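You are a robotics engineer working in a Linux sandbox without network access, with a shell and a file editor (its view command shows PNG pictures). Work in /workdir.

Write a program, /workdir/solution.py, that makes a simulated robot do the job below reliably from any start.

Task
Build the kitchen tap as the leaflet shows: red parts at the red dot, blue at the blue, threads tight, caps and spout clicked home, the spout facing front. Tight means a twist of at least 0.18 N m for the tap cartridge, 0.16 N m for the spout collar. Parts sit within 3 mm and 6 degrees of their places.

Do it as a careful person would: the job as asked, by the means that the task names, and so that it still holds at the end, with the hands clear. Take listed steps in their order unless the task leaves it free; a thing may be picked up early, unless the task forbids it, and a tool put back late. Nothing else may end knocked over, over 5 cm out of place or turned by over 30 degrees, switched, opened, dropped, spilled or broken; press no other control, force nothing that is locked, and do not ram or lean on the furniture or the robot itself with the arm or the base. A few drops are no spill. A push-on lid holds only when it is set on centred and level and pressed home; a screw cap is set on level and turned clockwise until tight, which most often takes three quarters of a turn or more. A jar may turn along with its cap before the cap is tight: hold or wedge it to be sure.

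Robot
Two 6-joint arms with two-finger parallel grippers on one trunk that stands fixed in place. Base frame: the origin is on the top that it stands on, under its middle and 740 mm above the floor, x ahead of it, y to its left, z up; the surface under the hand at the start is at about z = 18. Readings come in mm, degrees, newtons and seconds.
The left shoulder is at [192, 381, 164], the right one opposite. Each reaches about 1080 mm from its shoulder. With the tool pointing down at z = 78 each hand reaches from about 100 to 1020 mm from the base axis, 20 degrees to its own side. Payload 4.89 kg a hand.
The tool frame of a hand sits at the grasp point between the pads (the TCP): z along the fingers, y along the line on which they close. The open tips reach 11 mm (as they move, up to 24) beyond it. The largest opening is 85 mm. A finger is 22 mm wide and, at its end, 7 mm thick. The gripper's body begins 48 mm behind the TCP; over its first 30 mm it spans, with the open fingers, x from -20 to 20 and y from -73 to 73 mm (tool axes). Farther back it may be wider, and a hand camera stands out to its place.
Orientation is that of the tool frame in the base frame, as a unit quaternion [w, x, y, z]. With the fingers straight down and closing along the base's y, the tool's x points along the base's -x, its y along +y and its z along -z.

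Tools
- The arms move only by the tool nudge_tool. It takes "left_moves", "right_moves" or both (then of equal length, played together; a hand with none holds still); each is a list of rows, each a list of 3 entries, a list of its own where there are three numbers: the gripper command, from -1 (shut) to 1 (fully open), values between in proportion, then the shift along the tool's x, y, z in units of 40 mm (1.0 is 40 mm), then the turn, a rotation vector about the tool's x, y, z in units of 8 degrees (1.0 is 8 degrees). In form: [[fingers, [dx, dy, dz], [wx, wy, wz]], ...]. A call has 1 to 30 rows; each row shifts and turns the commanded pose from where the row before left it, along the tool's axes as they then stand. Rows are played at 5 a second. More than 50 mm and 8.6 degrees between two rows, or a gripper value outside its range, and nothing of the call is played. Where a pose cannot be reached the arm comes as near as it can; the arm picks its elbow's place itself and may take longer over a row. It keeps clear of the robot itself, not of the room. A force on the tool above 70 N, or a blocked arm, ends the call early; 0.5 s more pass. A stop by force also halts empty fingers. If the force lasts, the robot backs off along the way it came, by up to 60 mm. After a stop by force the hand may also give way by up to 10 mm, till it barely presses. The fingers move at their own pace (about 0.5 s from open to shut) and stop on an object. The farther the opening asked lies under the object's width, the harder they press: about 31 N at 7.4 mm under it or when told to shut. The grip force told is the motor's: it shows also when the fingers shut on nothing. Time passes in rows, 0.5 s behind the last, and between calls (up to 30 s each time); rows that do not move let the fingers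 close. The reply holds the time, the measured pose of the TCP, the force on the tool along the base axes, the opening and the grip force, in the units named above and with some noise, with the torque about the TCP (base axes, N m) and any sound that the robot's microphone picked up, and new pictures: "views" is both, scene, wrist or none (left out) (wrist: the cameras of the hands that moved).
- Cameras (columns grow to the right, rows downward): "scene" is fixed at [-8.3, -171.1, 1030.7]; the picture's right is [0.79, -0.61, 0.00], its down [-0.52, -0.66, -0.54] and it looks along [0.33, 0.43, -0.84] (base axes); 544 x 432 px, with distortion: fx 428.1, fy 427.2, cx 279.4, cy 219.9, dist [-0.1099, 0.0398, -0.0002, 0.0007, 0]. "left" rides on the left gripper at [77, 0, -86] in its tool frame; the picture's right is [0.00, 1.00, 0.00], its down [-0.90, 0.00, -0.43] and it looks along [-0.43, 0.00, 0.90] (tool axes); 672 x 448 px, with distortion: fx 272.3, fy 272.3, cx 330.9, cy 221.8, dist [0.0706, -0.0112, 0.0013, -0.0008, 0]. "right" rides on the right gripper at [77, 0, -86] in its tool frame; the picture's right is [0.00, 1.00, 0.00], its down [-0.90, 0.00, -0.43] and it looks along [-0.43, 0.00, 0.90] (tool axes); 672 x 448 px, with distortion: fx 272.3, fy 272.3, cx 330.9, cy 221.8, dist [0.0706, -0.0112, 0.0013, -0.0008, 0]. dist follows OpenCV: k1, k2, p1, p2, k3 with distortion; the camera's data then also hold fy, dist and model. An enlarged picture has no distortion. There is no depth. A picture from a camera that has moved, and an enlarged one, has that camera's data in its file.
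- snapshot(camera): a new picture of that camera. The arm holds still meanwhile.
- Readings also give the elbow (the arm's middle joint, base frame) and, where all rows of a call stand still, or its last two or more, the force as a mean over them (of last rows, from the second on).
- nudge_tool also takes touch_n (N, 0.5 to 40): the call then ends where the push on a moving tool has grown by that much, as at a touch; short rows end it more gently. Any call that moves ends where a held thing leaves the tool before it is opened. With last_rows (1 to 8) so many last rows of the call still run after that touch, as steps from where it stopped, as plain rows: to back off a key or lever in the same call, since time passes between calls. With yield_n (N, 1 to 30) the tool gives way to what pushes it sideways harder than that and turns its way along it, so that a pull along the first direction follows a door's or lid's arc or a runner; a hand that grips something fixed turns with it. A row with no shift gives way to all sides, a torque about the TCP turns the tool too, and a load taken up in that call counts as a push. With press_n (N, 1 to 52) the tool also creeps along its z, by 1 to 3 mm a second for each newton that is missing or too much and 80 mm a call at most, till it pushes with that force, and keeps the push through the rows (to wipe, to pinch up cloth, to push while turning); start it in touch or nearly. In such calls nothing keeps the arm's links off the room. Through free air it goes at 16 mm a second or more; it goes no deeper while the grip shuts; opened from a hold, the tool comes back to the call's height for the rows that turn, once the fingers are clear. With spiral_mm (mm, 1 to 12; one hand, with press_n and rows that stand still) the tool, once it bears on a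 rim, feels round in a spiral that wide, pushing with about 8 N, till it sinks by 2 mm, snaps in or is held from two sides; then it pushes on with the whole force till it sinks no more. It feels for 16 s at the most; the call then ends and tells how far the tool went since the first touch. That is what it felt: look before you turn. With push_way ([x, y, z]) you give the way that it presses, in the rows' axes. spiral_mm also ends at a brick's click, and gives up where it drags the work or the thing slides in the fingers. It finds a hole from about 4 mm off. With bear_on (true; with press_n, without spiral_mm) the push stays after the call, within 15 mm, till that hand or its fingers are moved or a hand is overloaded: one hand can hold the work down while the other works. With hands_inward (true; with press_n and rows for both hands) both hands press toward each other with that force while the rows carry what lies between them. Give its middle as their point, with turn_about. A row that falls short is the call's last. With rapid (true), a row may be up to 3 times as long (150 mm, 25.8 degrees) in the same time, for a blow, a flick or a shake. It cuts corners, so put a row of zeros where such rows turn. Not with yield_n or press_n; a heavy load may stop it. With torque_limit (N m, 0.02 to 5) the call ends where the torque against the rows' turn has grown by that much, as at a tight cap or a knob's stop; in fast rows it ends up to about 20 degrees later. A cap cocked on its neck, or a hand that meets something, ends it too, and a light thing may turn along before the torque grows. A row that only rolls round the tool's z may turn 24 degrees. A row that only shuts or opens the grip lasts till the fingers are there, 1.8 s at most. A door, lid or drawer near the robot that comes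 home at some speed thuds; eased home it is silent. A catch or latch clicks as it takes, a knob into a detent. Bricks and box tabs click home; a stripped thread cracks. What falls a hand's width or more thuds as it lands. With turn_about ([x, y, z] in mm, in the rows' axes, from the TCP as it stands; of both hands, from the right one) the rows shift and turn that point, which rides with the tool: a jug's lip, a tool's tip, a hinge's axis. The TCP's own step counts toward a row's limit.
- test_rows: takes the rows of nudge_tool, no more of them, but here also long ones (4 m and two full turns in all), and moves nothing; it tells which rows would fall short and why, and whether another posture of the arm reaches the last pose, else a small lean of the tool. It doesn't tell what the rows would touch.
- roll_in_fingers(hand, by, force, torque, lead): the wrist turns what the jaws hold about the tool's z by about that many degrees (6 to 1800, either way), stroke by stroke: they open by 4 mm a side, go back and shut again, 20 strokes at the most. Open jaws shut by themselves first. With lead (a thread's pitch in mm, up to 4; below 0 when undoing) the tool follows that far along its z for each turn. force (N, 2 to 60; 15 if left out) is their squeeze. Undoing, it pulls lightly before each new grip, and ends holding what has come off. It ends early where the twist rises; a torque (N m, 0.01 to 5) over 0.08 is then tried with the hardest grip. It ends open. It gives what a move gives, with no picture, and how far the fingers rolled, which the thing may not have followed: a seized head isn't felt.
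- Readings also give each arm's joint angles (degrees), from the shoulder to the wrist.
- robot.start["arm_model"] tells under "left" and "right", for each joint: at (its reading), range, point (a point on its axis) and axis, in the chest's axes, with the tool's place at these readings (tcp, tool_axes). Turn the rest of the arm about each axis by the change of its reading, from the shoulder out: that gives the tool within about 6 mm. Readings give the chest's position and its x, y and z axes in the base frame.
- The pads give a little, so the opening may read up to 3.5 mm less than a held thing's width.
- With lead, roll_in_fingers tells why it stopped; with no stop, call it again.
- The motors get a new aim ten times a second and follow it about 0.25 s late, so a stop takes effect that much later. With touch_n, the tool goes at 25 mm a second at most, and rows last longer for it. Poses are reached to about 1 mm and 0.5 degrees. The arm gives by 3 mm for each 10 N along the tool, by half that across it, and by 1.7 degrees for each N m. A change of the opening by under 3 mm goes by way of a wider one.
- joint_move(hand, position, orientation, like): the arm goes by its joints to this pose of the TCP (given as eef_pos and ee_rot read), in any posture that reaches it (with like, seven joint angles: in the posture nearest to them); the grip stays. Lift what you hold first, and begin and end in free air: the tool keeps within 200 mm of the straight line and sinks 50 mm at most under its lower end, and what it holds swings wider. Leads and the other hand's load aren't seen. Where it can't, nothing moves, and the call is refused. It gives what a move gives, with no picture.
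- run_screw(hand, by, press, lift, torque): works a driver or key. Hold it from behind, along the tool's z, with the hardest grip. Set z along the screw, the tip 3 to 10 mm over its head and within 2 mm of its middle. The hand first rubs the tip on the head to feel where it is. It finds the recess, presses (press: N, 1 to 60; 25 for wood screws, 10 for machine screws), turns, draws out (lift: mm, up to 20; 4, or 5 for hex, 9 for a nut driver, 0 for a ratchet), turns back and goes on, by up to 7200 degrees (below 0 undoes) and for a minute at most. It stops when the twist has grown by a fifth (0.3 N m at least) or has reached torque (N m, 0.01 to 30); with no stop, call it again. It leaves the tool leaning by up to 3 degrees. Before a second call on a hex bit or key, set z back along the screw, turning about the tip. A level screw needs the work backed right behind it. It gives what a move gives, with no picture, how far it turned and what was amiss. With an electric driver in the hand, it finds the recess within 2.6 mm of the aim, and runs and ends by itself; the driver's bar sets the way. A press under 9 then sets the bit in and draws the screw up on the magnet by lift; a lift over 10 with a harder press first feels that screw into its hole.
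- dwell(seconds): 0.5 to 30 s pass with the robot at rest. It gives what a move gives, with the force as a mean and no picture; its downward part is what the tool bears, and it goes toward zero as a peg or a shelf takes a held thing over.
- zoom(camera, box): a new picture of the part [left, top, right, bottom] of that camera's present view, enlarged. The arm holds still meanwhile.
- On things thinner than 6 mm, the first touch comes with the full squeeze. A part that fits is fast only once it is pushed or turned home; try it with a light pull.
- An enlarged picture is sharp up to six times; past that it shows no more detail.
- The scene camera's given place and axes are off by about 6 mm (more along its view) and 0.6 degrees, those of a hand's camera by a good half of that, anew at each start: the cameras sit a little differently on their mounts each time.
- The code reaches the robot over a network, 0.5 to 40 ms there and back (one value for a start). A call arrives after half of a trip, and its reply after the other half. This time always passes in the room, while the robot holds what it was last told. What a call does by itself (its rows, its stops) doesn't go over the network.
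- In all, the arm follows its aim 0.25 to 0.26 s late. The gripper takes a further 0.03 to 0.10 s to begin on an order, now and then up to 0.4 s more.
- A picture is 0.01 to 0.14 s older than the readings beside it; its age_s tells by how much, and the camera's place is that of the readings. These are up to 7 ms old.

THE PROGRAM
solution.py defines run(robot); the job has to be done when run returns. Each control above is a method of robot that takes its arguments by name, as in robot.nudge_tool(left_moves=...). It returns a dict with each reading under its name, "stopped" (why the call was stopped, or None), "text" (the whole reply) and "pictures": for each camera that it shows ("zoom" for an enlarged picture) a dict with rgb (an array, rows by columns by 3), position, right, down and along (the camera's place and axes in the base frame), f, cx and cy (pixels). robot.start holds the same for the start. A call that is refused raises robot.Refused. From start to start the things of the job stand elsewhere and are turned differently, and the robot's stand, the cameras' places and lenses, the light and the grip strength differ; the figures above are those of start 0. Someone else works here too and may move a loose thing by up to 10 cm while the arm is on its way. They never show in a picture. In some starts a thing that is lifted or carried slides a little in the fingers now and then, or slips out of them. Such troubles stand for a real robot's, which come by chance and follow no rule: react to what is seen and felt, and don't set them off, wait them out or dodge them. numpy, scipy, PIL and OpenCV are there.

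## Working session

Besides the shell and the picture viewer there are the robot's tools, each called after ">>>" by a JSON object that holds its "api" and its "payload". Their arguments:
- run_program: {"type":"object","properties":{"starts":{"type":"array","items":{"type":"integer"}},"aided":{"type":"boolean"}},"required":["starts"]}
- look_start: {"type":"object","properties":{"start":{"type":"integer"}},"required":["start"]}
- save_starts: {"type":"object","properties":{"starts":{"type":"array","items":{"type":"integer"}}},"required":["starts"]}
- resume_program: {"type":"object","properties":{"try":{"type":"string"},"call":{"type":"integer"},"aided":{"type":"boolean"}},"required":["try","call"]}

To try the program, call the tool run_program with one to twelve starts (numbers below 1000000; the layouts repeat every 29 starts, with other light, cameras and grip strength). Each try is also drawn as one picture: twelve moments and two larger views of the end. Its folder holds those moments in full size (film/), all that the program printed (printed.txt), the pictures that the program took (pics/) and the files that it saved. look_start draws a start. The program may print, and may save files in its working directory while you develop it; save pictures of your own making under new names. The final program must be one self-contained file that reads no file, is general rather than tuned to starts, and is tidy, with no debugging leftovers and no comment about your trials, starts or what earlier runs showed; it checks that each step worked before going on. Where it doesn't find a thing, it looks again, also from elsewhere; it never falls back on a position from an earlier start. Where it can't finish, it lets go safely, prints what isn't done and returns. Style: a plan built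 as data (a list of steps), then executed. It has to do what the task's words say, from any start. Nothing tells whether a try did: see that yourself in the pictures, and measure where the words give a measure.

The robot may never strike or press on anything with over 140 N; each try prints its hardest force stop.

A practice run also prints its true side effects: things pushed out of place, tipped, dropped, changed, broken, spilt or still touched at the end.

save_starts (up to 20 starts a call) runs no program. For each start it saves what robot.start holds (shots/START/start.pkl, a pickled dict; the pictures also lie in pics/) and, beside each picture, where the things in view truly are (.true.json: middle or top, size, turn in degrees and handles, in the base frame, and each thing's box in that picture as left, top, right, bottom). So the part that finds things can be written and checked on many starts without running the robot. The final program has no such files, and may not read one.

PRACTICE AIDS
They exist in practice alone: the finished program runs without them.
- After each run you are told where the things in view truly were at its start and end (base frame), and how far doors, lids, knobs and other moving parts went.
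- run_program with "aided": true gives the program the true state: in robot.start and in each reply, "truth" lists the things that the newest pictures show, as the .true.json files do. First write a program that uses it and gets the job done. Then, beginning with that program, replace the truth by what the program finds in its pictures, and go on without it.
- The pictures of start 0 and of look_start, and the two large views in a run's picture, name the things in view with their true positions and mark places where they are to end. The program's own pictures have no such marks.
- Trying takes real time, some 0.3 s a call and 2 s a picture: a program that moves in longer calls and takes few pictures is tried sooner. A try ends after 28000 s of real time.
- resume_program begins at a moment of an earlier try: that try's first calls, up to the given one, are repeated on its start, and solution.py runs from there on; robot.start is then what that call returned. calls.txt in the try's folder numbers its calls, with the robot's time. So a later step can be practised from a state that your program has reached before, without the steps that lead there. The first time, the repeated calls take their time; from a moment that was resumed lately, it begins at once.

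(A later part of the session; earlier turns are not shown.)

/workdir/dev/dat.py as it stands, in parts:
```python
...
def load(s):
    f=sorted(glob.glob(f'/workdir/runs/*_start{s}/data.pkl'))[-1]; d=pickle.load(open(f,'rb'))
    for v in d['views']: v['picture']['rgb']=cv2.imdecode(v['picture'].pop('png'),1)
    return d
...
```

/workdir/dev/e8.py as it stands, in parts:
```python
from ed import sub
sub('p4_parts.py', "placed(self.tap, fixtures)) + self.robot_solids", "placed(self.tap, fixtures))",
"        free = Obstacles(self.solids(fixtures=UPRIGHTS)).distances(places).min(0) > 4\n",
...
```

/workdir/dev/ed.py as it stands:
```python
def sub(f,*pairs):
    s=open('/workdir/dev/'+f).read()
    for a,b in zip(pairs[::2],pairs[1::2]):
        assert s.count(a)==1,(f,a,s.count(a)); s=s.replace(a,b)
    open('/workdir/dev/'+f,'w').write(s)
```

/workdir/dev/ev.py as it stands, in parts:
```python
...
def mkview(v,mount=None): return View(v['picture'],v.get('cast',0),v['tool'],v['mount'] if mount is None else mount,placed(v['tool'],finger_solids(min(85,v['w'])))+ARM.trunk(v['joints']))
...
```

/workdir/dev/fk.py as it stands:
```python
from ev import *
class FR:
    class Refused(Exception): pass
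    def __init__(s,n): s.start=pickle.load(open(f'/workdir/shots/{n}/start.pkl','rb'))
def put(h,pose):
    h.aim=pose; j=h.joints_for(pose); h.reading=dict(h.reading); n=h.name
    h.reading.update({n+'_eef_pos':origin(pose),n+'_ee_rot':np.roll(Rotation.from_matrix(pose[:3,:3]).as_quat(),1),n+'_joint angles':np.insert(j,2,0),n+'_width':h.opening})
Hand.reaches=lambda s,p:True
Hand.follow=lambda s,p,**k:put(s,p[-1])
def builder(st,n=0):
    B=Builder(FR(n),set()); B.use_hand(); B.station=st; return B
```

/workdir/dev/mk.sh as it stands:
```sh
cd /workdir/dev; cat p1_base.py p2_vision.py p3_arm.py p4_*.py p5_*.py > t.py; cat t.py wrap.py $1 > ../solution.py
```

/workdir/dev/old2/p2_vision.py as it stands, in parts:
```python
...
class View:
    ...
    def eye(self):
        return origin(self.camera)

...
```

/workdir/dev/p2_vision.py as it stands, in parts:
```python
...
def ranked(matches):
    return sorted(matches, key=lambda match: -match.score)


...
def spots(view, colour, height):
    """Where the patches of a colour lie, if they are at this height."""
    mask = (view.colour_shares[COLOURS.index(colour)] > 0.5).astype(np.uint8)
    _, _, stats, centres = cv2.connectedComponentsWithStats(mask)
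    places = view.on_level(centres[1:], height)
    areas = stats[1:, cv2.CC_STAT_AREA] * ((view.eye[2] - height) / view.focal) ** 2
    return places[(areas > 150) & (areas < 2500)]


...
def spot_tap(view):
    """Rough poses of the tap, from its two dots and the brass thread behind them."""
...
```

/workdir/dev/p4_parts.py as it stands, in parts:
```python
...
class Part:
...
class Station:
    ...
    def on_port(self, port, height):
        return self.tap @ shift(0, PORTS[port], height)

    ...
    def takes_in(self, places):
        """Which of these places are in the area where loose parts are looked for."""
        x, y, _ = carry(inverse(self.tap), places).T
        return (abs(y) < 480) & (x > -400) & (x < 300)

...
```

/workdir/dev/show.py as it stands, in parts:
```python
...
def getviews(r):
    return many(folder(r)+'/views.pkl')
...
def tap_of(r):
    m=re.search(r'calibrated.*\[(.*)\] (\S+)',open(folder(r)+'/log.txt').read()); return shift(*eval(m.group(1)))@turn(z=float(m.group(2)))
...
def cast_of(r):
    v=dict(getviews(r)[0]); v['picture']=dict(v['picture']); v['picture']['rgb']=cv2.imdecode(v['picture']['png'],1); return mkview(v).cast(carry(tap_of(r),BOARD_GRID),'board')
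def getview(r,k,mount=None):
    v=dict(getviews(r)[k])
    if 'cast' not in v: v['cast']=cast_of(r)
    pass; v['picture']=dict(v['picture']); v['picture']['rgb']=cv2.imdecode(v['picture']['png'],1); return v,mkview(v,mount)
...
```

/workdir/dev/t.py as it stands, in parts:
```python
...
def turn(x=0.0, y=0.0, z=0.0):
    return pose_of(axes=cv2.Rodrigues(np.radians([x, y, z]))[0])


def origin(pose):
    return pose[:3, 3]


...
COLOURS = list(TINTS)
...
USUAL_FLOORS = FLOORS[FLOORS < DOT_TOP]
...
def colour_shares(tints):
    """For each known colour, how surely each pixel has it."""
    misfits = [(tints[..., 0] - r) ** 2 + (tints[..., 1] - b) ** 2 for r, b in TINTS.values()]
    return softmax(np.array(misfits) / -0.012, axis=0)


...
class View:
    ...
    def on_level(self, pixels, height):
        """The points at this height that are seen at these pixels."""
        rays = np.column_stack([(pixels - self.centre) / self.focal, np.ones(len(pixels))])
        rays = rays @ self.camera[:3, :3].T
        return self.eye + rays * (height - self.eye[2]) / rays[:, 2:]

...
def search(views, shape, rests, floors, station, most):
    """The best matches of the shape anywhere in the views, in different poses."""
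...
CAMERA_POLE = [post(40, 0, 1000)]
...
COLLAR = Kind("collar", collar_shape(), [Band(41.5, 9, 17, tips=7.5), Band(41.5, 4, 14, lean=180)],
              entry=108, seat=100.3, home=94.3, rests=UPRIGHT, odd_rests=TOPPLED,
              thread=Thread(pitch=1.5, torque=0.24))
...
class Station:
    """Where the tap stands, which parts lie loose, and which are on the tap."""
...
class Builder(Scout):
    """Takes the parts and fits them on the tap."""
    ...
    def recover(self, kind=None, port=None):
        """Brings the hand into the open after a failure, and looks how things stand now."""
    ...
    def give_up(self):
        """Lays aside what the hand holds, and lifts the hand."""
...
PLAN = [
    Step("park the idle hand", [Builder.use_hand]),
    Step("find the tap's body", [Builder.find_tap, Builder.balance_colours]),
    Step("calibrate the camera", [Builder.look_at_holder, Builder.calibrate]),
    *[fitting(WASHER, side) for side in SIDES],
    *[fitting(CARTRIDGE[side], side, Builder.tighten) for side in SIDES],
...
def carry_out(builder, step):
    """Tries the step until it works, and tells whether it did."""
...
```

View /workdir/dev/v.png

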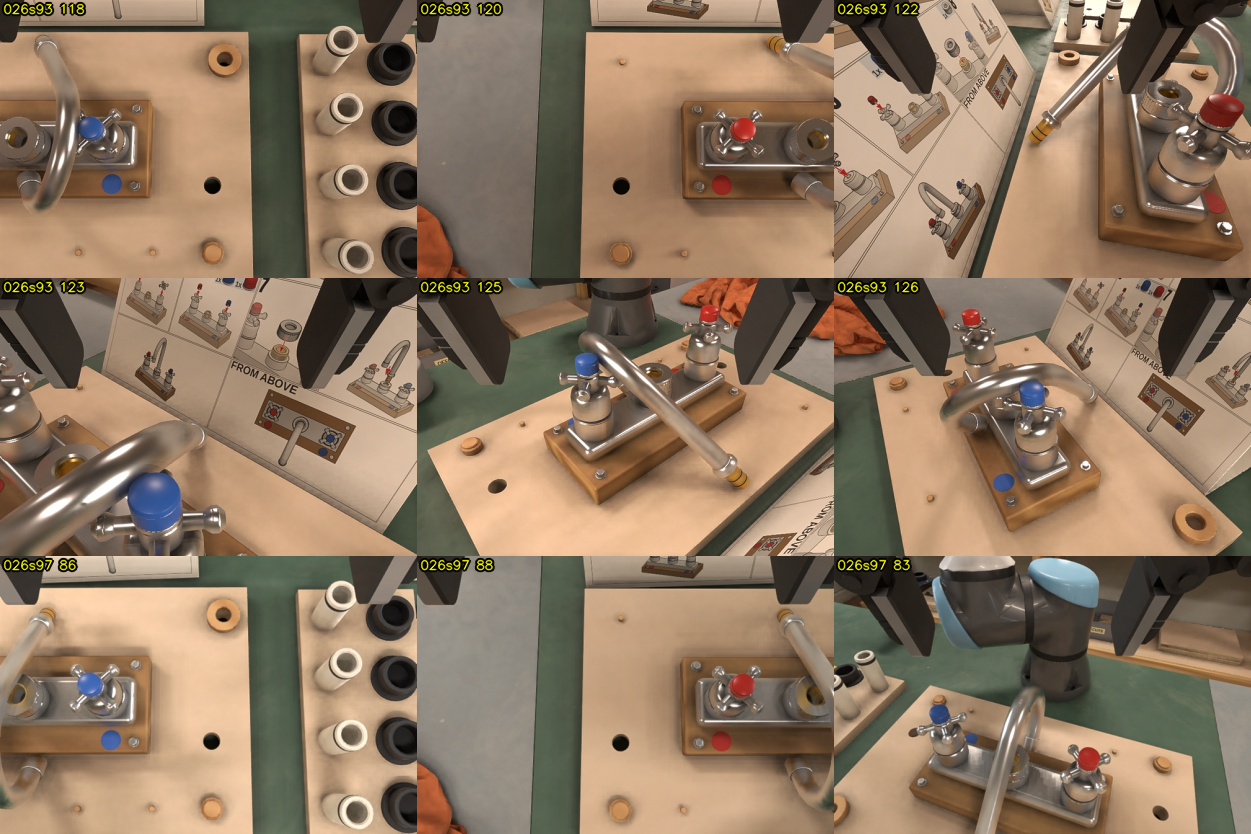

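```bash
cd /workdir/dev; export OMP_NUM_THREADS=1; cat x_flat.py; cat > d10.py <<'EOF'
from show import *
for r,ks in (('026s93',(118,119,120,121,128,129,130,131)),('026s97',(86,87,88,89,91,92,93,94,101,102,103,104))):
    for k in ks:
        v,view=getview(r,k); mask=(view.colour_shares[COLOURS.index('brass')]>.5).astype(np.uint8)
        _,_,st,c=cv2.connectedComponentsWithStats(mask); P=view.on_level(c[1:],26); A=st[1:,4]*((view.eye[2]-26)/view.focal)**2
        print(r,k,[(p[:2].round().tolist(),round(a)) for p,a in zip(P,A) if a>25])
r='026s93'; st=Station(tap_of(r)); V=[getview(r,k)[1] for k in (74,75,76,77)]
for m in search(V,COLLAR.shape,COLLAR.rests,USUAL_FLOORS,st,4): print(m.score,origin(m.pose))
EOF
python3 d10.py; sed -n '/fit the collar/,/fit the spout/p' /workdir/runs/026_start93/log.txt | head -20;  (python3 ev4.py 0 1 2 3 4 5 7 > o1.txt & python3 ev4.py 16 18 20 24 28 > o2.txt; wait); cat o1.txt o2.txt
```

```text
def run(robot):
    s0 = _pk.load(open('/workdir/shots/12/start.pkl', 'rb')); robot.start = {**s0, **robot.start, 'pictures': s0['pictures'], 'arm_model': s0['arm_model']}
    b = Builder(robot, {step.arguments for step in PLAN if step.arguments}); h = b.hand
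    h.mount = np.array([[0.002327, -0.901708, -0.432339, 80.325966], [0.999988, 0.000232, 0.004898, -3.266491], [-0.004316, -0.432345, 0.901698, -85.193326], [0.0, 0.0, 0.0, 1.0]])
    b.station = Station(shift(347.97, 239.88, 0.45))
    part = Part(WASHER, shift(282.7, 421.8, 26)); b.station.loose.append(part)
    for lean, over, tips, sq in [(5,3,-.7,3.5),(5,3,-2.2,3.5),(5,1,-.7,3.5),(15,1,-.7,3.5),(15,1,-2.2,3.5),(15,-.5,-1.2,3.5),(15,-2,-1.2,3.5),(15,3,-2.2,3.5),(30,0,-1.2,3.5),(30,-1.5,-1.2,3.5),(45,0,-1.2,3.5),(5,11,-3.5,3.5)]:
        try:
            def mk(): return shift(*origin(part.pose)) @ shift(over, 0, tips) @ turn(y=lean) @ DOWN @ shift(PAD_HALF) @ shift(z=-tip_reach(31.6))
            h.opening = 44.6
            h.follow(straight(h.aim, mk() @ shift(z=-50)) + [mk() @ shift(z=-50)] * 2)
            b.measure(part, [h.look(part.surroundings(15))]); part.pose = shift(*part.middle[:2], 26); tool = mk()
            h.slide(tool @ shift(z=-6), touch=8); h.settle(tool)
            f0, o0 = h.read('ft_force'), origin(h.pose) - origin(tool)
            h.set_opening(31.6 - sq)
            r = (h.width, h.read('grip_force'), h.read('ft_force'), (origin(h.pose) - origin(tool)).round(1))
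            h.slide(shift(z=10) @ h.aim, touch=20); h.act('dwell', seconds=1)
            print(lean, over, tips, sq, part.middle.round(1), '| before', f0, o0.round(1), '| closed', *r, '| lifted', h.width, h.read('grip_force'))
            h.follow([shift(z=3) @ tool] * 2)
        except Trouble as e: print(lean, over, tips, 'T', str(e)[:80])
        h.aim = h.pose
        with suppress(Trouble): h.set_opening(44.6)
        h.follow(straight(h.aim, shift(z=30) @ h.aim))
026s93 118 [([366.0, 280.0], 101)]
026s93 119 []
026s93 120 [([365.0, 200.0], 143), ([484.0, 246.0], 231)]
026s93 121 []
026s93 128 [([760.0, -131.0], 41), ([733.0, -114.0], 26), ([757.0, -99.0], 153), ([753.0, -59.0], 130), ([802.0, -94.0], 31), ([802.0, -72.0], 73), ([755.0, -34.0], 26), ([748.0, 0.0], 272), ([800.0, -38.0], 145), ([362.0, 314.0], 137), ([797.0, 30.0], 67)]
026s93 129 [([358.0, -328.0], 186), ([220.0, -233.0], 215), ([753.0, -52.0], 882), ([800.0, -38.0], 205), ([797.0, 2.0], 65), ([362.0, 314.0], 128), ([796.0, 30.0], 65)]
026s93 130 [([485.0, 252.0], 81)]
026s93 131 [([486.0, 252.0], 72)]
026s97 86 [([365.0, 480.0], 32), ([466.0, 443.0], 61)]
026s97 87 []
026s97 88 [([365.0, 405.0], 142), ([465.0, 436.0], 60)]
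026s97 89 []
026s97 91 [([800.0, 168.0], 50), ([364.0, 513.0], 141), ([463.0, 450.0], 105)]
026s97 92 [([364.0, -134.0], 40), ([358.0, -128.0], 214), ([220.0, -32.0], 198), ([800.0, 166.0], 30), ([364.0, 514.0], 126), ([463.0, 450.0], 88)]
026s97 93 []
026s97 94 []
026s97 101 [([218.0, -101.0], 1126)]
026s97 102 [([218.0, -113.0], 1299)]
026s97 103 [([364.0, 367.0], 126), ([464.0, 430.0], 108)]
026s97 104 [([758.0, 697.0], 28), ([364.0, 367.0], 104), ([464.0, 430.0], 94)]
0.633668386476659 [269.03 332.13  26.  ]
0.2741722170781447 [259.61 325.23  26.  ]
387 818 p72 == fit the collar at the middle port
395 828 p76   suspect collar 0.79 [78.18,480.02,22.43] 97.79
398 850 p77 measure collar 0.52 [78.69,484.0,23.29] 114.43 0.00
398 850 p77   suspect collar 0.64 [70.69,482.56,21.83] 92.62
398 850 p77   suspect collar 0.59 [3.99,29.13,21.76] 86.91
401 856 p78 measure collar 0.76 [-2.47,33.75,21.64] 88.76 0.00
401 856 p78 TROUBLE there is no way to take it
401 856 p78 == fit the collar at the middle port
405 866 p79   from -100.00 45.00 [30.7,-11.0,121.5,103.0,108.1,112.0]
408 870 p80   from 180.00 45.00 [14.4,-41.8,144.0,121.1,95.0,13.7]
408 870 p80 examine collar 0.47 [-4.02,0.04,-12.61] [0.25,-2.46,0.88]
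416 878 p84   suspect collar 0.73 [76.55,479.44,22.4] 96.91
419 901 p85   suspect collar 0.64 [91.11,474.88,22.6] 98.60
422 904 p86   suspect collar 0.62 [3.6,28.61,21.8] 86.72
429 920 p88   from 20.00 45.00 [56.4,-12.8,137.4,120.3,71.2,-104.0]
433 934 p89   from 80.00 45.00 [65.8,-26.9,151.7,141.0,79.5,-32.5]
433 934 p89 study collar 0.44 0.42 [0.46,23.51,40.61] 137.75
433 934 p89 measure collar 0.45 [0.5,22.09,39.35] 137.38 18.00
433 934 p89   suspect collar 0.61 [-11.93,39.22,21.41] 89.43
441 956 p91   from 40.00 45.00 [57.1,-22.4,145.4,125.9,70.7,-82.2]
0 8  cart(r166 c27 w8 1s b15 t15 p13 g7.7)
1 10  cart(r231 c79 w23 0s b100 t9 p13 g4.8)
2 14  ASIDE cart(r366 c66 w30 3s b40 t60 p13 g3.2) hand(r198 c27 w33 0s b10 t10 p13 g4.9)
3 10  cart(r175 c26 w8 1s b10 t10 p13 g6.8)
4 13  cart(r224 c22 w8 1s b5 t5 p13 g10.2) cart(r175 c26 w8 1s b10 t10 p13 g6.6)
5 11  cart(r226 c23 w8 1s b5 t5 p13 g9.4)
7 11  hand(r382 c17 w33 0s b0 t0 p13 g5.1)
16 9 
18 8  wash(r177 c50 w31.6 1s b30 t30 p13 g4.8) cap(r176 c50 w20.5 1s b30 t30 p13 g3.8)
20 10  cart(r597 c61 w8 1s b70 t30 p13 g4.6) hand(r458 c20 w33 0s b0 t0 p13 g5.1)
24 11  cap(r197 c34 w20.5 1s b30 t12 p13 g6.0)
28 19  ASIDE cart(r390 c43 w30 7s b74 t1 p13 g5.5) hand(r167 c48 w58 0s b40 t40 p13 g4.4)
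```

```bash
cd /workdir/dev; export OMP_NUM_THREADS=1; cat > e12.py <<'EOF'
from ed import sub
sub('p2_vision.py', '''    mask = (view.colour_shares[COLOURS.index(colour)] > 0.5).astype(np.uint8)
    _, _, stats, centres = cv2.connectedComponentsWithStats(mask)
    places = view.on_level(centres[1:], height)
    areas = stats[1:, cv2.CC_STAT_AREA] * ((view.eye[2] - height) / view.focal) ** 2
    return places[(areas > 150) & (areas < 2500)]
''', '''    per_mm = view.focal / (view.eye[2] - height)
    mask = (view.colour_shares[COLOURS.index(colour)] > 0.5).astype(np.uint8)
    mask = cv2.morphologyEx(mask, cv2.MORPH_CLOSE, np.ones([2 * round(2 * per_mm) + 1] * 2))
    _, _, stats, centres = cv2.connectedComponentsWithStats(mask)
    areas = stats[1:, cv2.CC_STAT_AREA] / per_mm ** 2
    return view.on_level(centres[1:], height)[(areas > 100) & (areas < 2500)]
''')
sub('p4_parts.py', "return (abs(y) < 480) & (x > -400) & (x < 300)", "return (y > -450) & (y < 520) & (x > -400) & (x < 300)")
EOF
python3 e12.py; sh mk.sh; cat > d10.py <<'EOF'
from show import *
for r,ks in (('026s93',(118,120,128,130,131)),('026s97',(86,88,91,92,103,104))):
    for k in ks: print(r,k,spots(getview(r,k)[1],'brass',26)[:,:2].round().tolist())
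for f in sorted(glob.glob('/workdir/runs/02[56]_*')):
    r=f.split('/')[-1].replace('_start','s'); v=dict(getviews(r)[0]); v['picture']=dict(v['picture']); v['picture']['rgb']=cv2.imdecode(v['picture']['png'],1); print(r,[(round(m.score,1),(origin(m.pose)-origin(tap_of(r))).round().tolist()) for m in ranked(spot_tap(mkview(v)))]); getviews.cache_clear()
EOF
python3 d10.py | sed 's/np.float64//g'
cat > res.py <<'EOF'
"""res.py RUN 'step title' -> x_res.py : resumes with recover() in that step"""
from show import *
import os
r,title=sys.argv[1:3]; v=getviews(r)[-1]
open('x_res.py','w').write(f'''
def run(robot):
    s0 = _pk.load(open('/workdir/shots/0/start.pkl', 'rb')); robot.start = {{**s0, **robot.start, 'pictures': s0['pictures'], 'arm_model': s0['arm_model']}}
    b = Builder(robot, {{step.arguments for step in PLAN if step.arguments}}); b.hand, b.idle_hand = b.idle_hand, b.hand; h = b.hand
    h.mount = np.array({v['mount'].tolist()}); h.cast = np.float32({np.array(v.get('cast',cast_of(r))).tolist()}); h.opening = h.width - 8 * h.gripping
    st = b.station = Station(np.array({tap_of(r).tolist()}), CAMERA_POLE + h.foot + b.idle_hand.foot)
    n = [k for k, s in enumerate(PLAN) if {title!r} in s.title][0]
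    for s in PLAN[:n]:
        if s.arguments: k, p = s.arguments; st.built[k, p] = Part(k, st.on_port(p, k.home) @ turn(z=k.yaw))
    b.recover(*PLAN[n].arguments)
    for s in PLAN[n:n + {sys.argv[3] if sys.argv[3:] else 99}]:
        if not carry_out(b, s): b.give_up(); print('FAILED'); break
''')
os.system('sh mk.sh x_res.py')
EOF
python3 res.py 026s97 'fit the spout'; sed -n 470,476p ../runs/026_start97/calls.txt | cut -c1-150; sed -n 535,540p ../runs/026_start93/calls.txt | cut -c1-150
```

```text
026s93 118 [[366.0, 280.0]]
026s93 120 [[365.0, 200.0], [484.0, 246.0]]
026s93 128 [[756.0, -87.0], [749.0, -4.0], [800.0, -38.0], [362.0, 314.0]]
026s93 130 []
026s93 131 []
026s97 86 []
026s97 88 [[366.0, 406.0]]
026s97 91 [[364.0, 513.0], [463.0, 450.0]]
026s97 92 [[359.0, -129.0], [220.0, -32.0], [364.0, 514.0]]
026s97 103 [[364.0, 367.0], [464.0, 430.0]]
026s97 104 [[364.0, 367.0]]
025s16 [((-1.4), [-1.0, 2.0, 0.0])]
025s18 [((-3.8), [-0.0, -6.0, -0.0])]
025s25 [((-2.0), [-1.0, 2.0, -0.0])]
025s27 [((-2.1), [-1.0, -0.0, 0.0])]
025s3 [((-0.3), [1.0, -1.0, 0.0])]
025s8 [((-1.1), [-3.0, -1.0, -1.0])]
026s103 [((-4.4), [-2.0, 2.0, -1.0])]
026s108 [((-0.9), [4.0, 1.0, -0.0])]
026s112 [((-1.9), [-1.0, -1.0, -0.0])]
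026s115 [((-1.9), [1.0, -2.0, 0.0])]
026s88 [((-1.0), [-3.0, -0.0, -0.0])]
026s89 [((-1.7), [0.0, 4.0, -1.0])]
026s93 [((-2.7), [0.0, 4.0, -0.0])]
026s95 [((-1.5), [3.0, 1.0, -1.0])]
026s96 [((-4.0), [-8.0, 0.0, 0.0])]
026s97 [((-2.2), [2.0, 2.0, -0.0])]
026s98 [((-3.8), [-1.0, -1.0, -1.0])]
026s99 [((-1.0), [2.0, -3.0, -0.0])]
470 1030.6 s dwell
471 1033.9 s nudge_tool
472 1034.6 s joint_move
473 1035.6 s dwell
474 1036.5 s nudge_tool
475 1038.0 s dwell
476 1038.4 s test_rows
535 1227.8 s nudge_tool
536 1227.8 s zoom
537 1229.1 s test_rows
538 1230.4 s nudge_tool
539 1231.9 s dwell
540 1232.2 s test_rows
```

```bash
cd /workdir/dev; export OMP_NUM_THREADS=1; python3 -c "
from ed import sub
sub('p2_vision.py','(areas > 100)','(areas > 50)')"; sh mk.sh; python3 d10.py | sed 's/np.float64//g' | head -14;  python3 res.py 026s97 'fit the spout'
```

```text
026s93 118 [[366.0, 280.0]]
026s93 120 [[365.0, 200.0], [484.0, 246.0]]
026s93 128 [[756.0, -87.0], [802.0, -72.0], [749.0, -4.0], [800.0, -38.0], [362.0, 314.0], [797.0, 30.0]]
026s93 130 [[485.0, 252.0]]
026s93 131 [[486.0, 252.0]]
026s97 86 [[466.0, 443.0]]
026s97 88 [[366.0, 406.0], [465.0, 436.0]]
026s97 91 [[364.0, 513.0], [463.0, 450.0]]
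026s97 92 [[359.0, -129.0], [220.0, -32.0], [364.0, 514.0], [463.0, 450.0]]
026s97 103 [[364.0, 367.0], [464.0, 430.0]]
026s97 104 [[364.0, 367.0], [464.0, 430.0]]
025s16 [((-1.4), [-1.0, 2.0, 0.0])]
025s18 [((-3.8), [-0.0, -6.0, -0.0])]
025s25 [((-2.0), [-1.0, 2.0, -0.0])]
```

>>> {"api": "resume_program", "payload": {"try": "026_start97", "call": 474}}

```text
start 97: the program ran to its end; ended at 1260 s after 85 calls; force stops 0; side effects: none; picture: runs/027_start97/film.png
truly, at the start (base frame, mm): fibre washer middle [233.0, 635.0, 37.0], turned -90.0 degrees; valve shroud middle [461.0, 395.0, 39.0], turned 158.0 degrees; cross handle middle [446.0, 641.0, 37.0], turned -83.0 degrees; fibre washer middle [233.0, 245.0, 37.0], turned -90.0 degrees; valve shroud middle [454.0, 329.0, 39.0], turned 21.0 degrees; cross handle middle [233.0, 395.0, 34.0], turned -45.0 degrees; tap cartridge middle [241.0, 762.0, 12.0], turned 170.0 degrees; index cap middle [250.0, 545.0, 34.0], turned 25.0 degrees; tap cartridge middle [155.0, 210.0, 38.0], turned -26.0 degrees; index cap middle [326.0, 248.0, 34.0], turned -169.0 degrees; spout collar middle [246.0, 485.0, 35.0], turned -87.0 degrees; tap spout middle [506.0, 189.0, 119.0], turned 50.0 degrees; leg tube middle [383.0, 105.0, 58.0], turned -90.0 degrees; leg tube middle [458.0, 105.0, 58.0], turned -90.0 degrees; leg tube middle [308.0, 105.0, 58.0], turned -90.0 degrees; orange t-shirt middle [171.0, 955.0, 19.0], its own corners (two of the hem, then the upper outer ends) [[242.0, 1001.0, 2.0], [261.0, 990.0, 2.0], [208.0, 905.0, 1.0], [234.0, 907.0, 2.0]], the middle of its top edge [75.0, 944.0, 21.0], 23% lying open
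truly, at the end (base frame, mm): fibre washer middle [347.0, 525.0, 101.0], turned -85.0 degrees; valve shroud middle [348.0, 526.0, 117.0], turned 158.0 degrees; cross handle middle [348.0, 525.0, 138.0], turned 46.0 degrees; valve shroud middle [348.0, 355.0, 117.0], turned 21.0 degrees; cross handle middle [348.0, 355.0, 138.0], turned -45.0 degrees; tap cartridge middle [348.0, 525.0, 121.0], turned 33.0 degrees; index cap middle [348.0, 525.0, 155.0], turned 22.0 degrees; index cap middle [348.0, 355.0, 155.0], turned -172.0 degrees; spout collar middle [348.0, 440.0, 103.0], turned -87.0 degrees; tap spout middle [289.0, 439.0, 195.0], turned -89.0 degrees
Attempt 1 to fit the spout at the middle port: it stopped short of its seat
```

```bash
cd /workdir/dev; export OMP_NUM_THREADS=1; cut -c1-170 ../runs/027_start97/log.txt;  python3 res.py 026s93 'fit the spout'
```

```text
4 1041 p0   from 20.00 45.00 [-29.8,-10.2,93.8,64.4,93.3,170.9]
7 1045 p1   from -60.00 45.00 [4.4,-20.5,103.1,71.5,106.1,126.2]
7 1045 p1 examine spout 0.25 [-3.68,-9.19,16.4] [-0.82,-6.16,97.87]
7 1045 p1 == fit the spout at the middle port
10 1063 p2 spout 0.21 78.31
24 1081 p8 stem [460.68,437.94,39.85] 0.58 [438.52,439.47,59.21] [-0.72,0.0,0.7]
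24 1081 p8   suspect spout 0.56 [339.68,440.02,72.34] 45.62
30 1122 p10   from -20.00 45.00 [-9.8,-3.2,106.0,86.0,99.8,152.0]
33 1126 p11   from -100.00 45.00 [10.6,-30.8,129.4,98.6,109.6,90.8]
33 1126 p11 study spout 0.67 45.93 [339.43,439.87,72.52] 45.94
33 1126 p11 measure spout 0.67 [339.43,439.88,72.51] 45.93 None
33 1126 p11 grasp 30.08 21 34.00 0.13 46.00 True
36 1136 p12 measure spout 0.68 [339.58,439.87,72.38] 45.77 None
36 1136 p12 grasp 28.09 21 34.00 0.24 46.00 True
43 1146 p12 closed 20.50 21 [-0.3,0.38,0.21] [0.1,-0.7,-0.5] 16.5
47 1152 p13 in hand spout 0.53 [-0.15,0.23,0.17] 0.67 [-0.17,0.22,-0.89] 0.77 [0.53,0.79,3.56] 7.69
47 1152 p13   chose loose
49 1155 p13 over [0.33,-0.34,37.0] 38.43
51 1165 p13 pressed 35.36 False [-2.7,0.5,12.7]
53 1187 p13 spiral 32.86 False [-2.8,0.2,14.4]
53 1187 p13 TROUBLE it stopped short of its seat
53 1187 p13 == fit the spout at the middle port
57 1190 p14 in hand spout 0.75 [0.02,-0.03,-0.02] 0.78 [0.02,0.0,0.97] 0.77 [0.41,-0.07,1.06] 0.31
57 1190 p14   chose firm
59 1193 p14 over [-0.29,-0.45,36.92] 38.43
60 1198 p14 ['heard: snap']
61 1199 p14 pressed 0.45 True [-1.1,-0.9,13.3]
66 1206 p15   from 0.00 45.00 [-20.3,-10.3,94.5,66.3,96.7,160.7]
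69 1210 p16   from -80.00 45.00 [10.1,-28.4,109.2,74.6,108.3,111.2]
69 1210 p16 examine spout 0.70 [0.92,-0.08,-1.55] [-0.01,-0.32,0.75]
69 1210 p16 == check the red handle
72 1226 p17   from 0.00 45.00 [-31.6,-9.1,113.5,88.0,100.3,149.8]
76 1236 p18   from 80.00 45.00 [-56.7,-15.2,117.8,84.8,82.2,-158.0]
76 1236 p18 examine handle 0.83 [-0.18,0.59,-0.01] [0.12,0.27,0.98]
76 1236 p18 == check the blue handle
80 1249 p19   from 0.00 45.00 [-8.9,-10.3,113.5,84.5,93.3,171.8]
83 1252 p20   from -80.00 45.00 [10.7,-19.8,123.7,97.4,108.4,111.7]
83 1252 p20 examine handle 0.80 [0.71,0.33,-0.11] [-0.44,-0.11,0.27]
83 1252 p20 == take the hand away
```

>>> {"api": "resume_program", "payload": {"try": "026_start93", "call": 538}}

```text
start 93: the program ran to its end; ended at 1590 s after 116 calls; force stops 0; side effects: none; picture: runs/028_start93/film.png
truly, at the start (base frame, mm): fibre washer middle [233.0, 435.0, 37.0], turned -90.0 degrees; valve shroud middle [451.0, 244.0, 39.0], turned 14.0 degrees; cross handle middle [387.0, 430.0, 34.0], turned -147.0 degrees; fibre washer middle [233.0, 45.0, 37.0], turned -90.0 degrees; valve shroud middle [323.0, 52.0, 39.0], turned -42.0 degrees; cross handle middle [233.0, 195.0, 34.0], turned -45.0 degrees; tap cartridge middle [136.0, 176.0, 38.0], turned -12.0 degrees; index cap middle [253.0, 469.0, 34.0], turned 50.0 degrees; tap cartridge middle [174.0, 345.0, 38.0], turned 151.0 degrees; index cap middle [264.0, 110.0, 34.0], turned -88.0 degrees; spout collar middle [270.0, 332.0, 35.0], turned 96.0 degrees; tap spout middle [506.0, -11.0, 119.0], turned 50.0 degrees; leg tube middle [383.0, -95.0, 58.0], turned -90.0 degrees; leg tube middle [458.0, -95.0, 58.0], turned -90.0 degrees; leg tube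 middle [308.0, -95.0, 58.0], turned -90.0 degrees; orange t-shirt middle [170.0, 755.0, 19.0], its own corners (two of the hem, then the upper outer ends) [[242.0, 801.0, 2.0], [261.0, 790.0, 2.0], [208.0, 705.0, 1.0], [234.0, 707.0, 2.0]], the middle of its top edge [75.0, 744.0, 21.0], 23% lying open
truly, at the end (base frame, mm): fibre washer middle [348.0, 325.0, 101.0], turned 105.0 degrees; valve shroud middle [349.0, 325.0, 117.0], turned 14.0 degrees; cross handle middle [348.0, 325.0, 138.0], turned -135.0 degrees; valve shroud middle [348.0, 155.0, 117.0], turned -42.0 degrees; cross handle middle [348.0, 155.0, 138.0], turned -46.0 degrees; index cap middle [348.0, 325.0, 155.0], turned -142.0 degrees; tap cartridge middle [348.0, 155.0, 121.0], turned 178.0 degrees; index cap middle [348.0, 155.0, 155.0], turned -88.0 degrees; spout collar middle [348.0, 240.0, 103.0], turned 96.0 degrees; tap spout middle [444.0, 39.0, 35.0], turned 116.0 degrees; leg tube middle [458.0, -95.0, 58.0], turned -90.0 degrees; leg tube middle [383.0, -95.0, 58.0], turned -90.0 degrees; leg tube middle [308.0, -95.0, 58.0], turned -90.0 degrees; leg socket middle [458.0, -175.0, 24.0], turned -90.0 degrees; leg socket middle [383.0, -175.0, 24.0], turned -90.0 degrees; leg tube middle [233.0, -95.0, 58.0], turned -90.0 degrees
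Attempt 1 to fit the spout at the middle port: it stopped short of its seat
Attempt 2 to fit the spout at the middle port: it stopped short of its seat
Attempt 3 to fit the spout at the middle port: it stopped short of its seat
FAILED
```

```bash
cd /workdir/dev; cut -c1-170 ../runs/028_start93/log.txt
```

```text
4 1235 p0   from 20.00 45.00 [-3.2,-8.2,91.1,64.2,84.1,-164.1]
8 1245 p1   from -60.00 45.00 [31.8,-1.3,85.1,66.4,98.6,153.4]
8 1245 p1 examine spout 0.24 [7.75,-8.17,-9.65] [-5.14,-11.8,43.99]
8 1245 p1 == fit the spout at the middle port
11 1265 p2 spout 0.23 78.99
25 1284 p8 stem [349.23,241.49,114.91] 0.30 [351.26,223.4,110.98] [0.13,-0.86,-0.49]
25 1284 p8   suspect spout 0.19 [333.39,124.26,112.51] 120.66
31 1325 p10 stem [349.3,238.04,116.39] 0.32 [355.39,229.04,126.15] [-0.1,-0.45,0.89]
31 1325 p10   suspect spout 0.34 [371.91,235.35,234.59] 32.68
37 1366 p12   from 20.00 45.00 [-2.1,4.0,73.4,59.0,83.8,-162.9]
40 1370 p13   from 100.00 45.00 [-33.7,-31.6,102.3,62.7,72.1,-114.7]
40 1370 p13 study spout 0.21 28.45 [364.3,249.67,241.35] 155.67
40 1370 p13 measure spout 0.23 [364.04,248.02,242.38] 157.19 None
46 1385 p15 stem [481.04,248.47,35.54] 0.57 [464.41,239.05,53.76] [-0.59,-0.43,0.68]
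46 1385 p15   suspect spout 0.56 [369.32,227.36,80.43] 46.59
52 1416 p17   from -40.00 45.00 [21.7,10.7,88.4,80.4,95.9,162.9]
55 1420 p18   from -120.00 45.00 [43.7,-10.3,113.1,97.7,108.9,104.9]
55 1420 p18 study spout 0.62 46.96 [369.5,227.69,80.95] 46.88
55 1420 p18 measure spout 0.62 [369.45,227.77,81.14] 46.95 None
55 1420 p18 grasp 34.97 21 34.00 27.49 40.00 True
58 1429 p19 measure spout 0.61 [369.77,227.61,81.0] 46.80 None
58 1429 p19 grasp 32.93 21 34.00 27.39 40.00 True
65 1439 p19 closed 22.30 21 [0.8,-0.79,-0.06] [-0.3,3.7,0.6] 19.2
69 1446 p20 in hand spout 0.59 [-0.07,1.11,0.03] 0.81 [0.89,-0.44,3.91] 0.86 [1.04,-1.18,4.16] 2.17
69 1446 p20   chose loose
72 1448 p21 in hand spout 0.87 [-0.13,0.19,-0.02] 0.84 [0.11,0.06,-0.83] 0.89 [0.28,0.81,-0.58] 1.09
72 1448 p21   chose firm
74 1451 p21 over [-0.3,0.89,36.82] 37.98
76 1461 p21 pressed 33.84 False [-1.4,-0.7,12.5]
78 1482 p21 spiral 32.44 False [0.0,-1.0,13.3]
78 1482 p21 TROUBLE it stopped short of its seat
78 1482 p21 == fit the spout at the middle port
82 1486 p22 in hand spout 0.42 [0.0,-0.81,-0.04] 0.40 [-0.24,-0.18,0.19] 0.53 [0.02,-1.11,-10.8] 3.56
82 1486 p22   chose loose
85 1488 p23 in hand spout 0.38 [0.0,-0.14,-0.04] 0.36 [-0.05,-0.07,-0.37] 0.67 [0.32,3.62,4.09] 1.94
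85 1488 p23   chose loose
88 1491 p24 in hand spout 0.56 [-0.29,-0.2,-0.01] 0.55 [-0.07,-0.1,5.36] 0.59 [-0.05,-0.7,2.08] 0.33
88 1491 p24   chose firm
90 1494 p24 over [0.39,-0.35,36.97] 43.90
92 1503 p24 pressed 25.75 False [-1.3,0.5,13.5]
94 1523 p24 spiral 24.75 False [-2.7,0.8,15.4]
94 1523 p24 TROUBLE it stopped short of its seat
94 1523 p24 == fit the spout at the middle port
98 1527 p25 in hand spout 0.40 [-0.56,-1.01,0.0] 0.39 [0.13,-0.46,3.53] 0.40 [-0.56,-1.01,0.0] 0.62
98 1527 p25   chose firm
100 1530 p25 over [0.09,0.09,37.0] 44.32
102 1539 p25 pressed 24.70 False [-1.7,0.4,13.2]
104 1559 p25 spiral 23.70 False [-2.1,1.2,14.6]
104 1559 p25 TROUBLE it stopped short of its seat
109 1570 p26 in hand spout 0.50 [0.41,0.93,0.09] 0.45 [0.49,0.42,2.51] 0.51 [0.27,1.09,-0.0] 0.93
109 1570 p26   chose firm
111 1573 p26 over [-0.1,0.28,37.06] 43.43
113 1582 p26 pressed 23.92 False [-0.6,-0.5,0.6]
```

```bash
cd /workdir/dev; export OMP_NUM_THREADS=1; sh mk.sh; grep -A3 '^SPOUT = ' ../runs/026_start93/solution.py; python3 show.py 028s93:21,22,25 026s93:108
```

```text
SPOUT = Kind("spout", spout_shape(),
             [Band(21, 140, 160, tips=136, x=6),
              *(Band(21, low, low + 20, tips=low - 1, yaws=(90, 270)) for low in (100, 70)),
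              *(Band(21, low, low + 20, yaws=(90, 270), lean=180) for low in (90, 60, 30))],
```

View /workdir/dev/v.png

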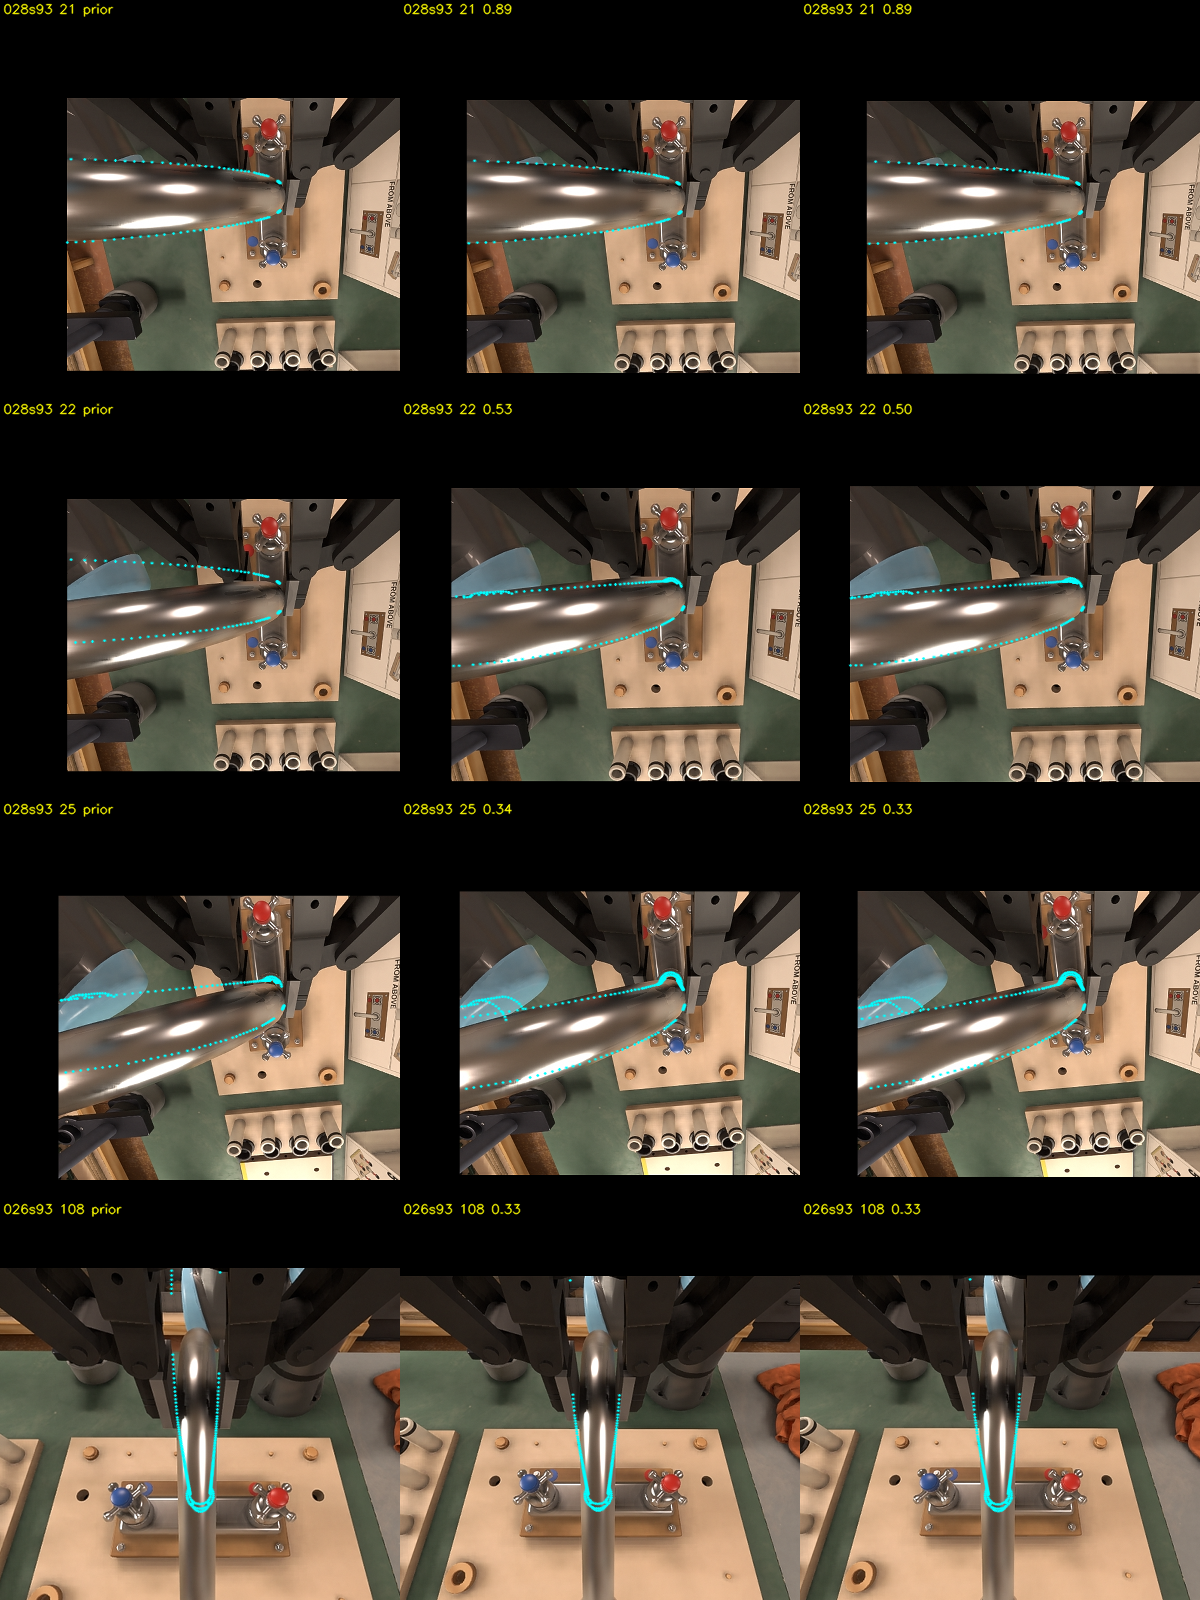

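```bash
cd /workdir/dev; cat > x_short.py <<'EOF'
PLAN[3:13] = []; PLAN[5:7] = []
EOF
sh mk.sh x_short.py; python3 -c "
import sys; sys.path.insert(0,'/workdir'); import solution as s; print([p.title for p in s.PLAN])"
```

```text
['park the idle hand', "find the tap's body", 'calibrate the camera', 'fit the collar at the middle port', 'fit the spout at the middle port', 'take the hand away']
```

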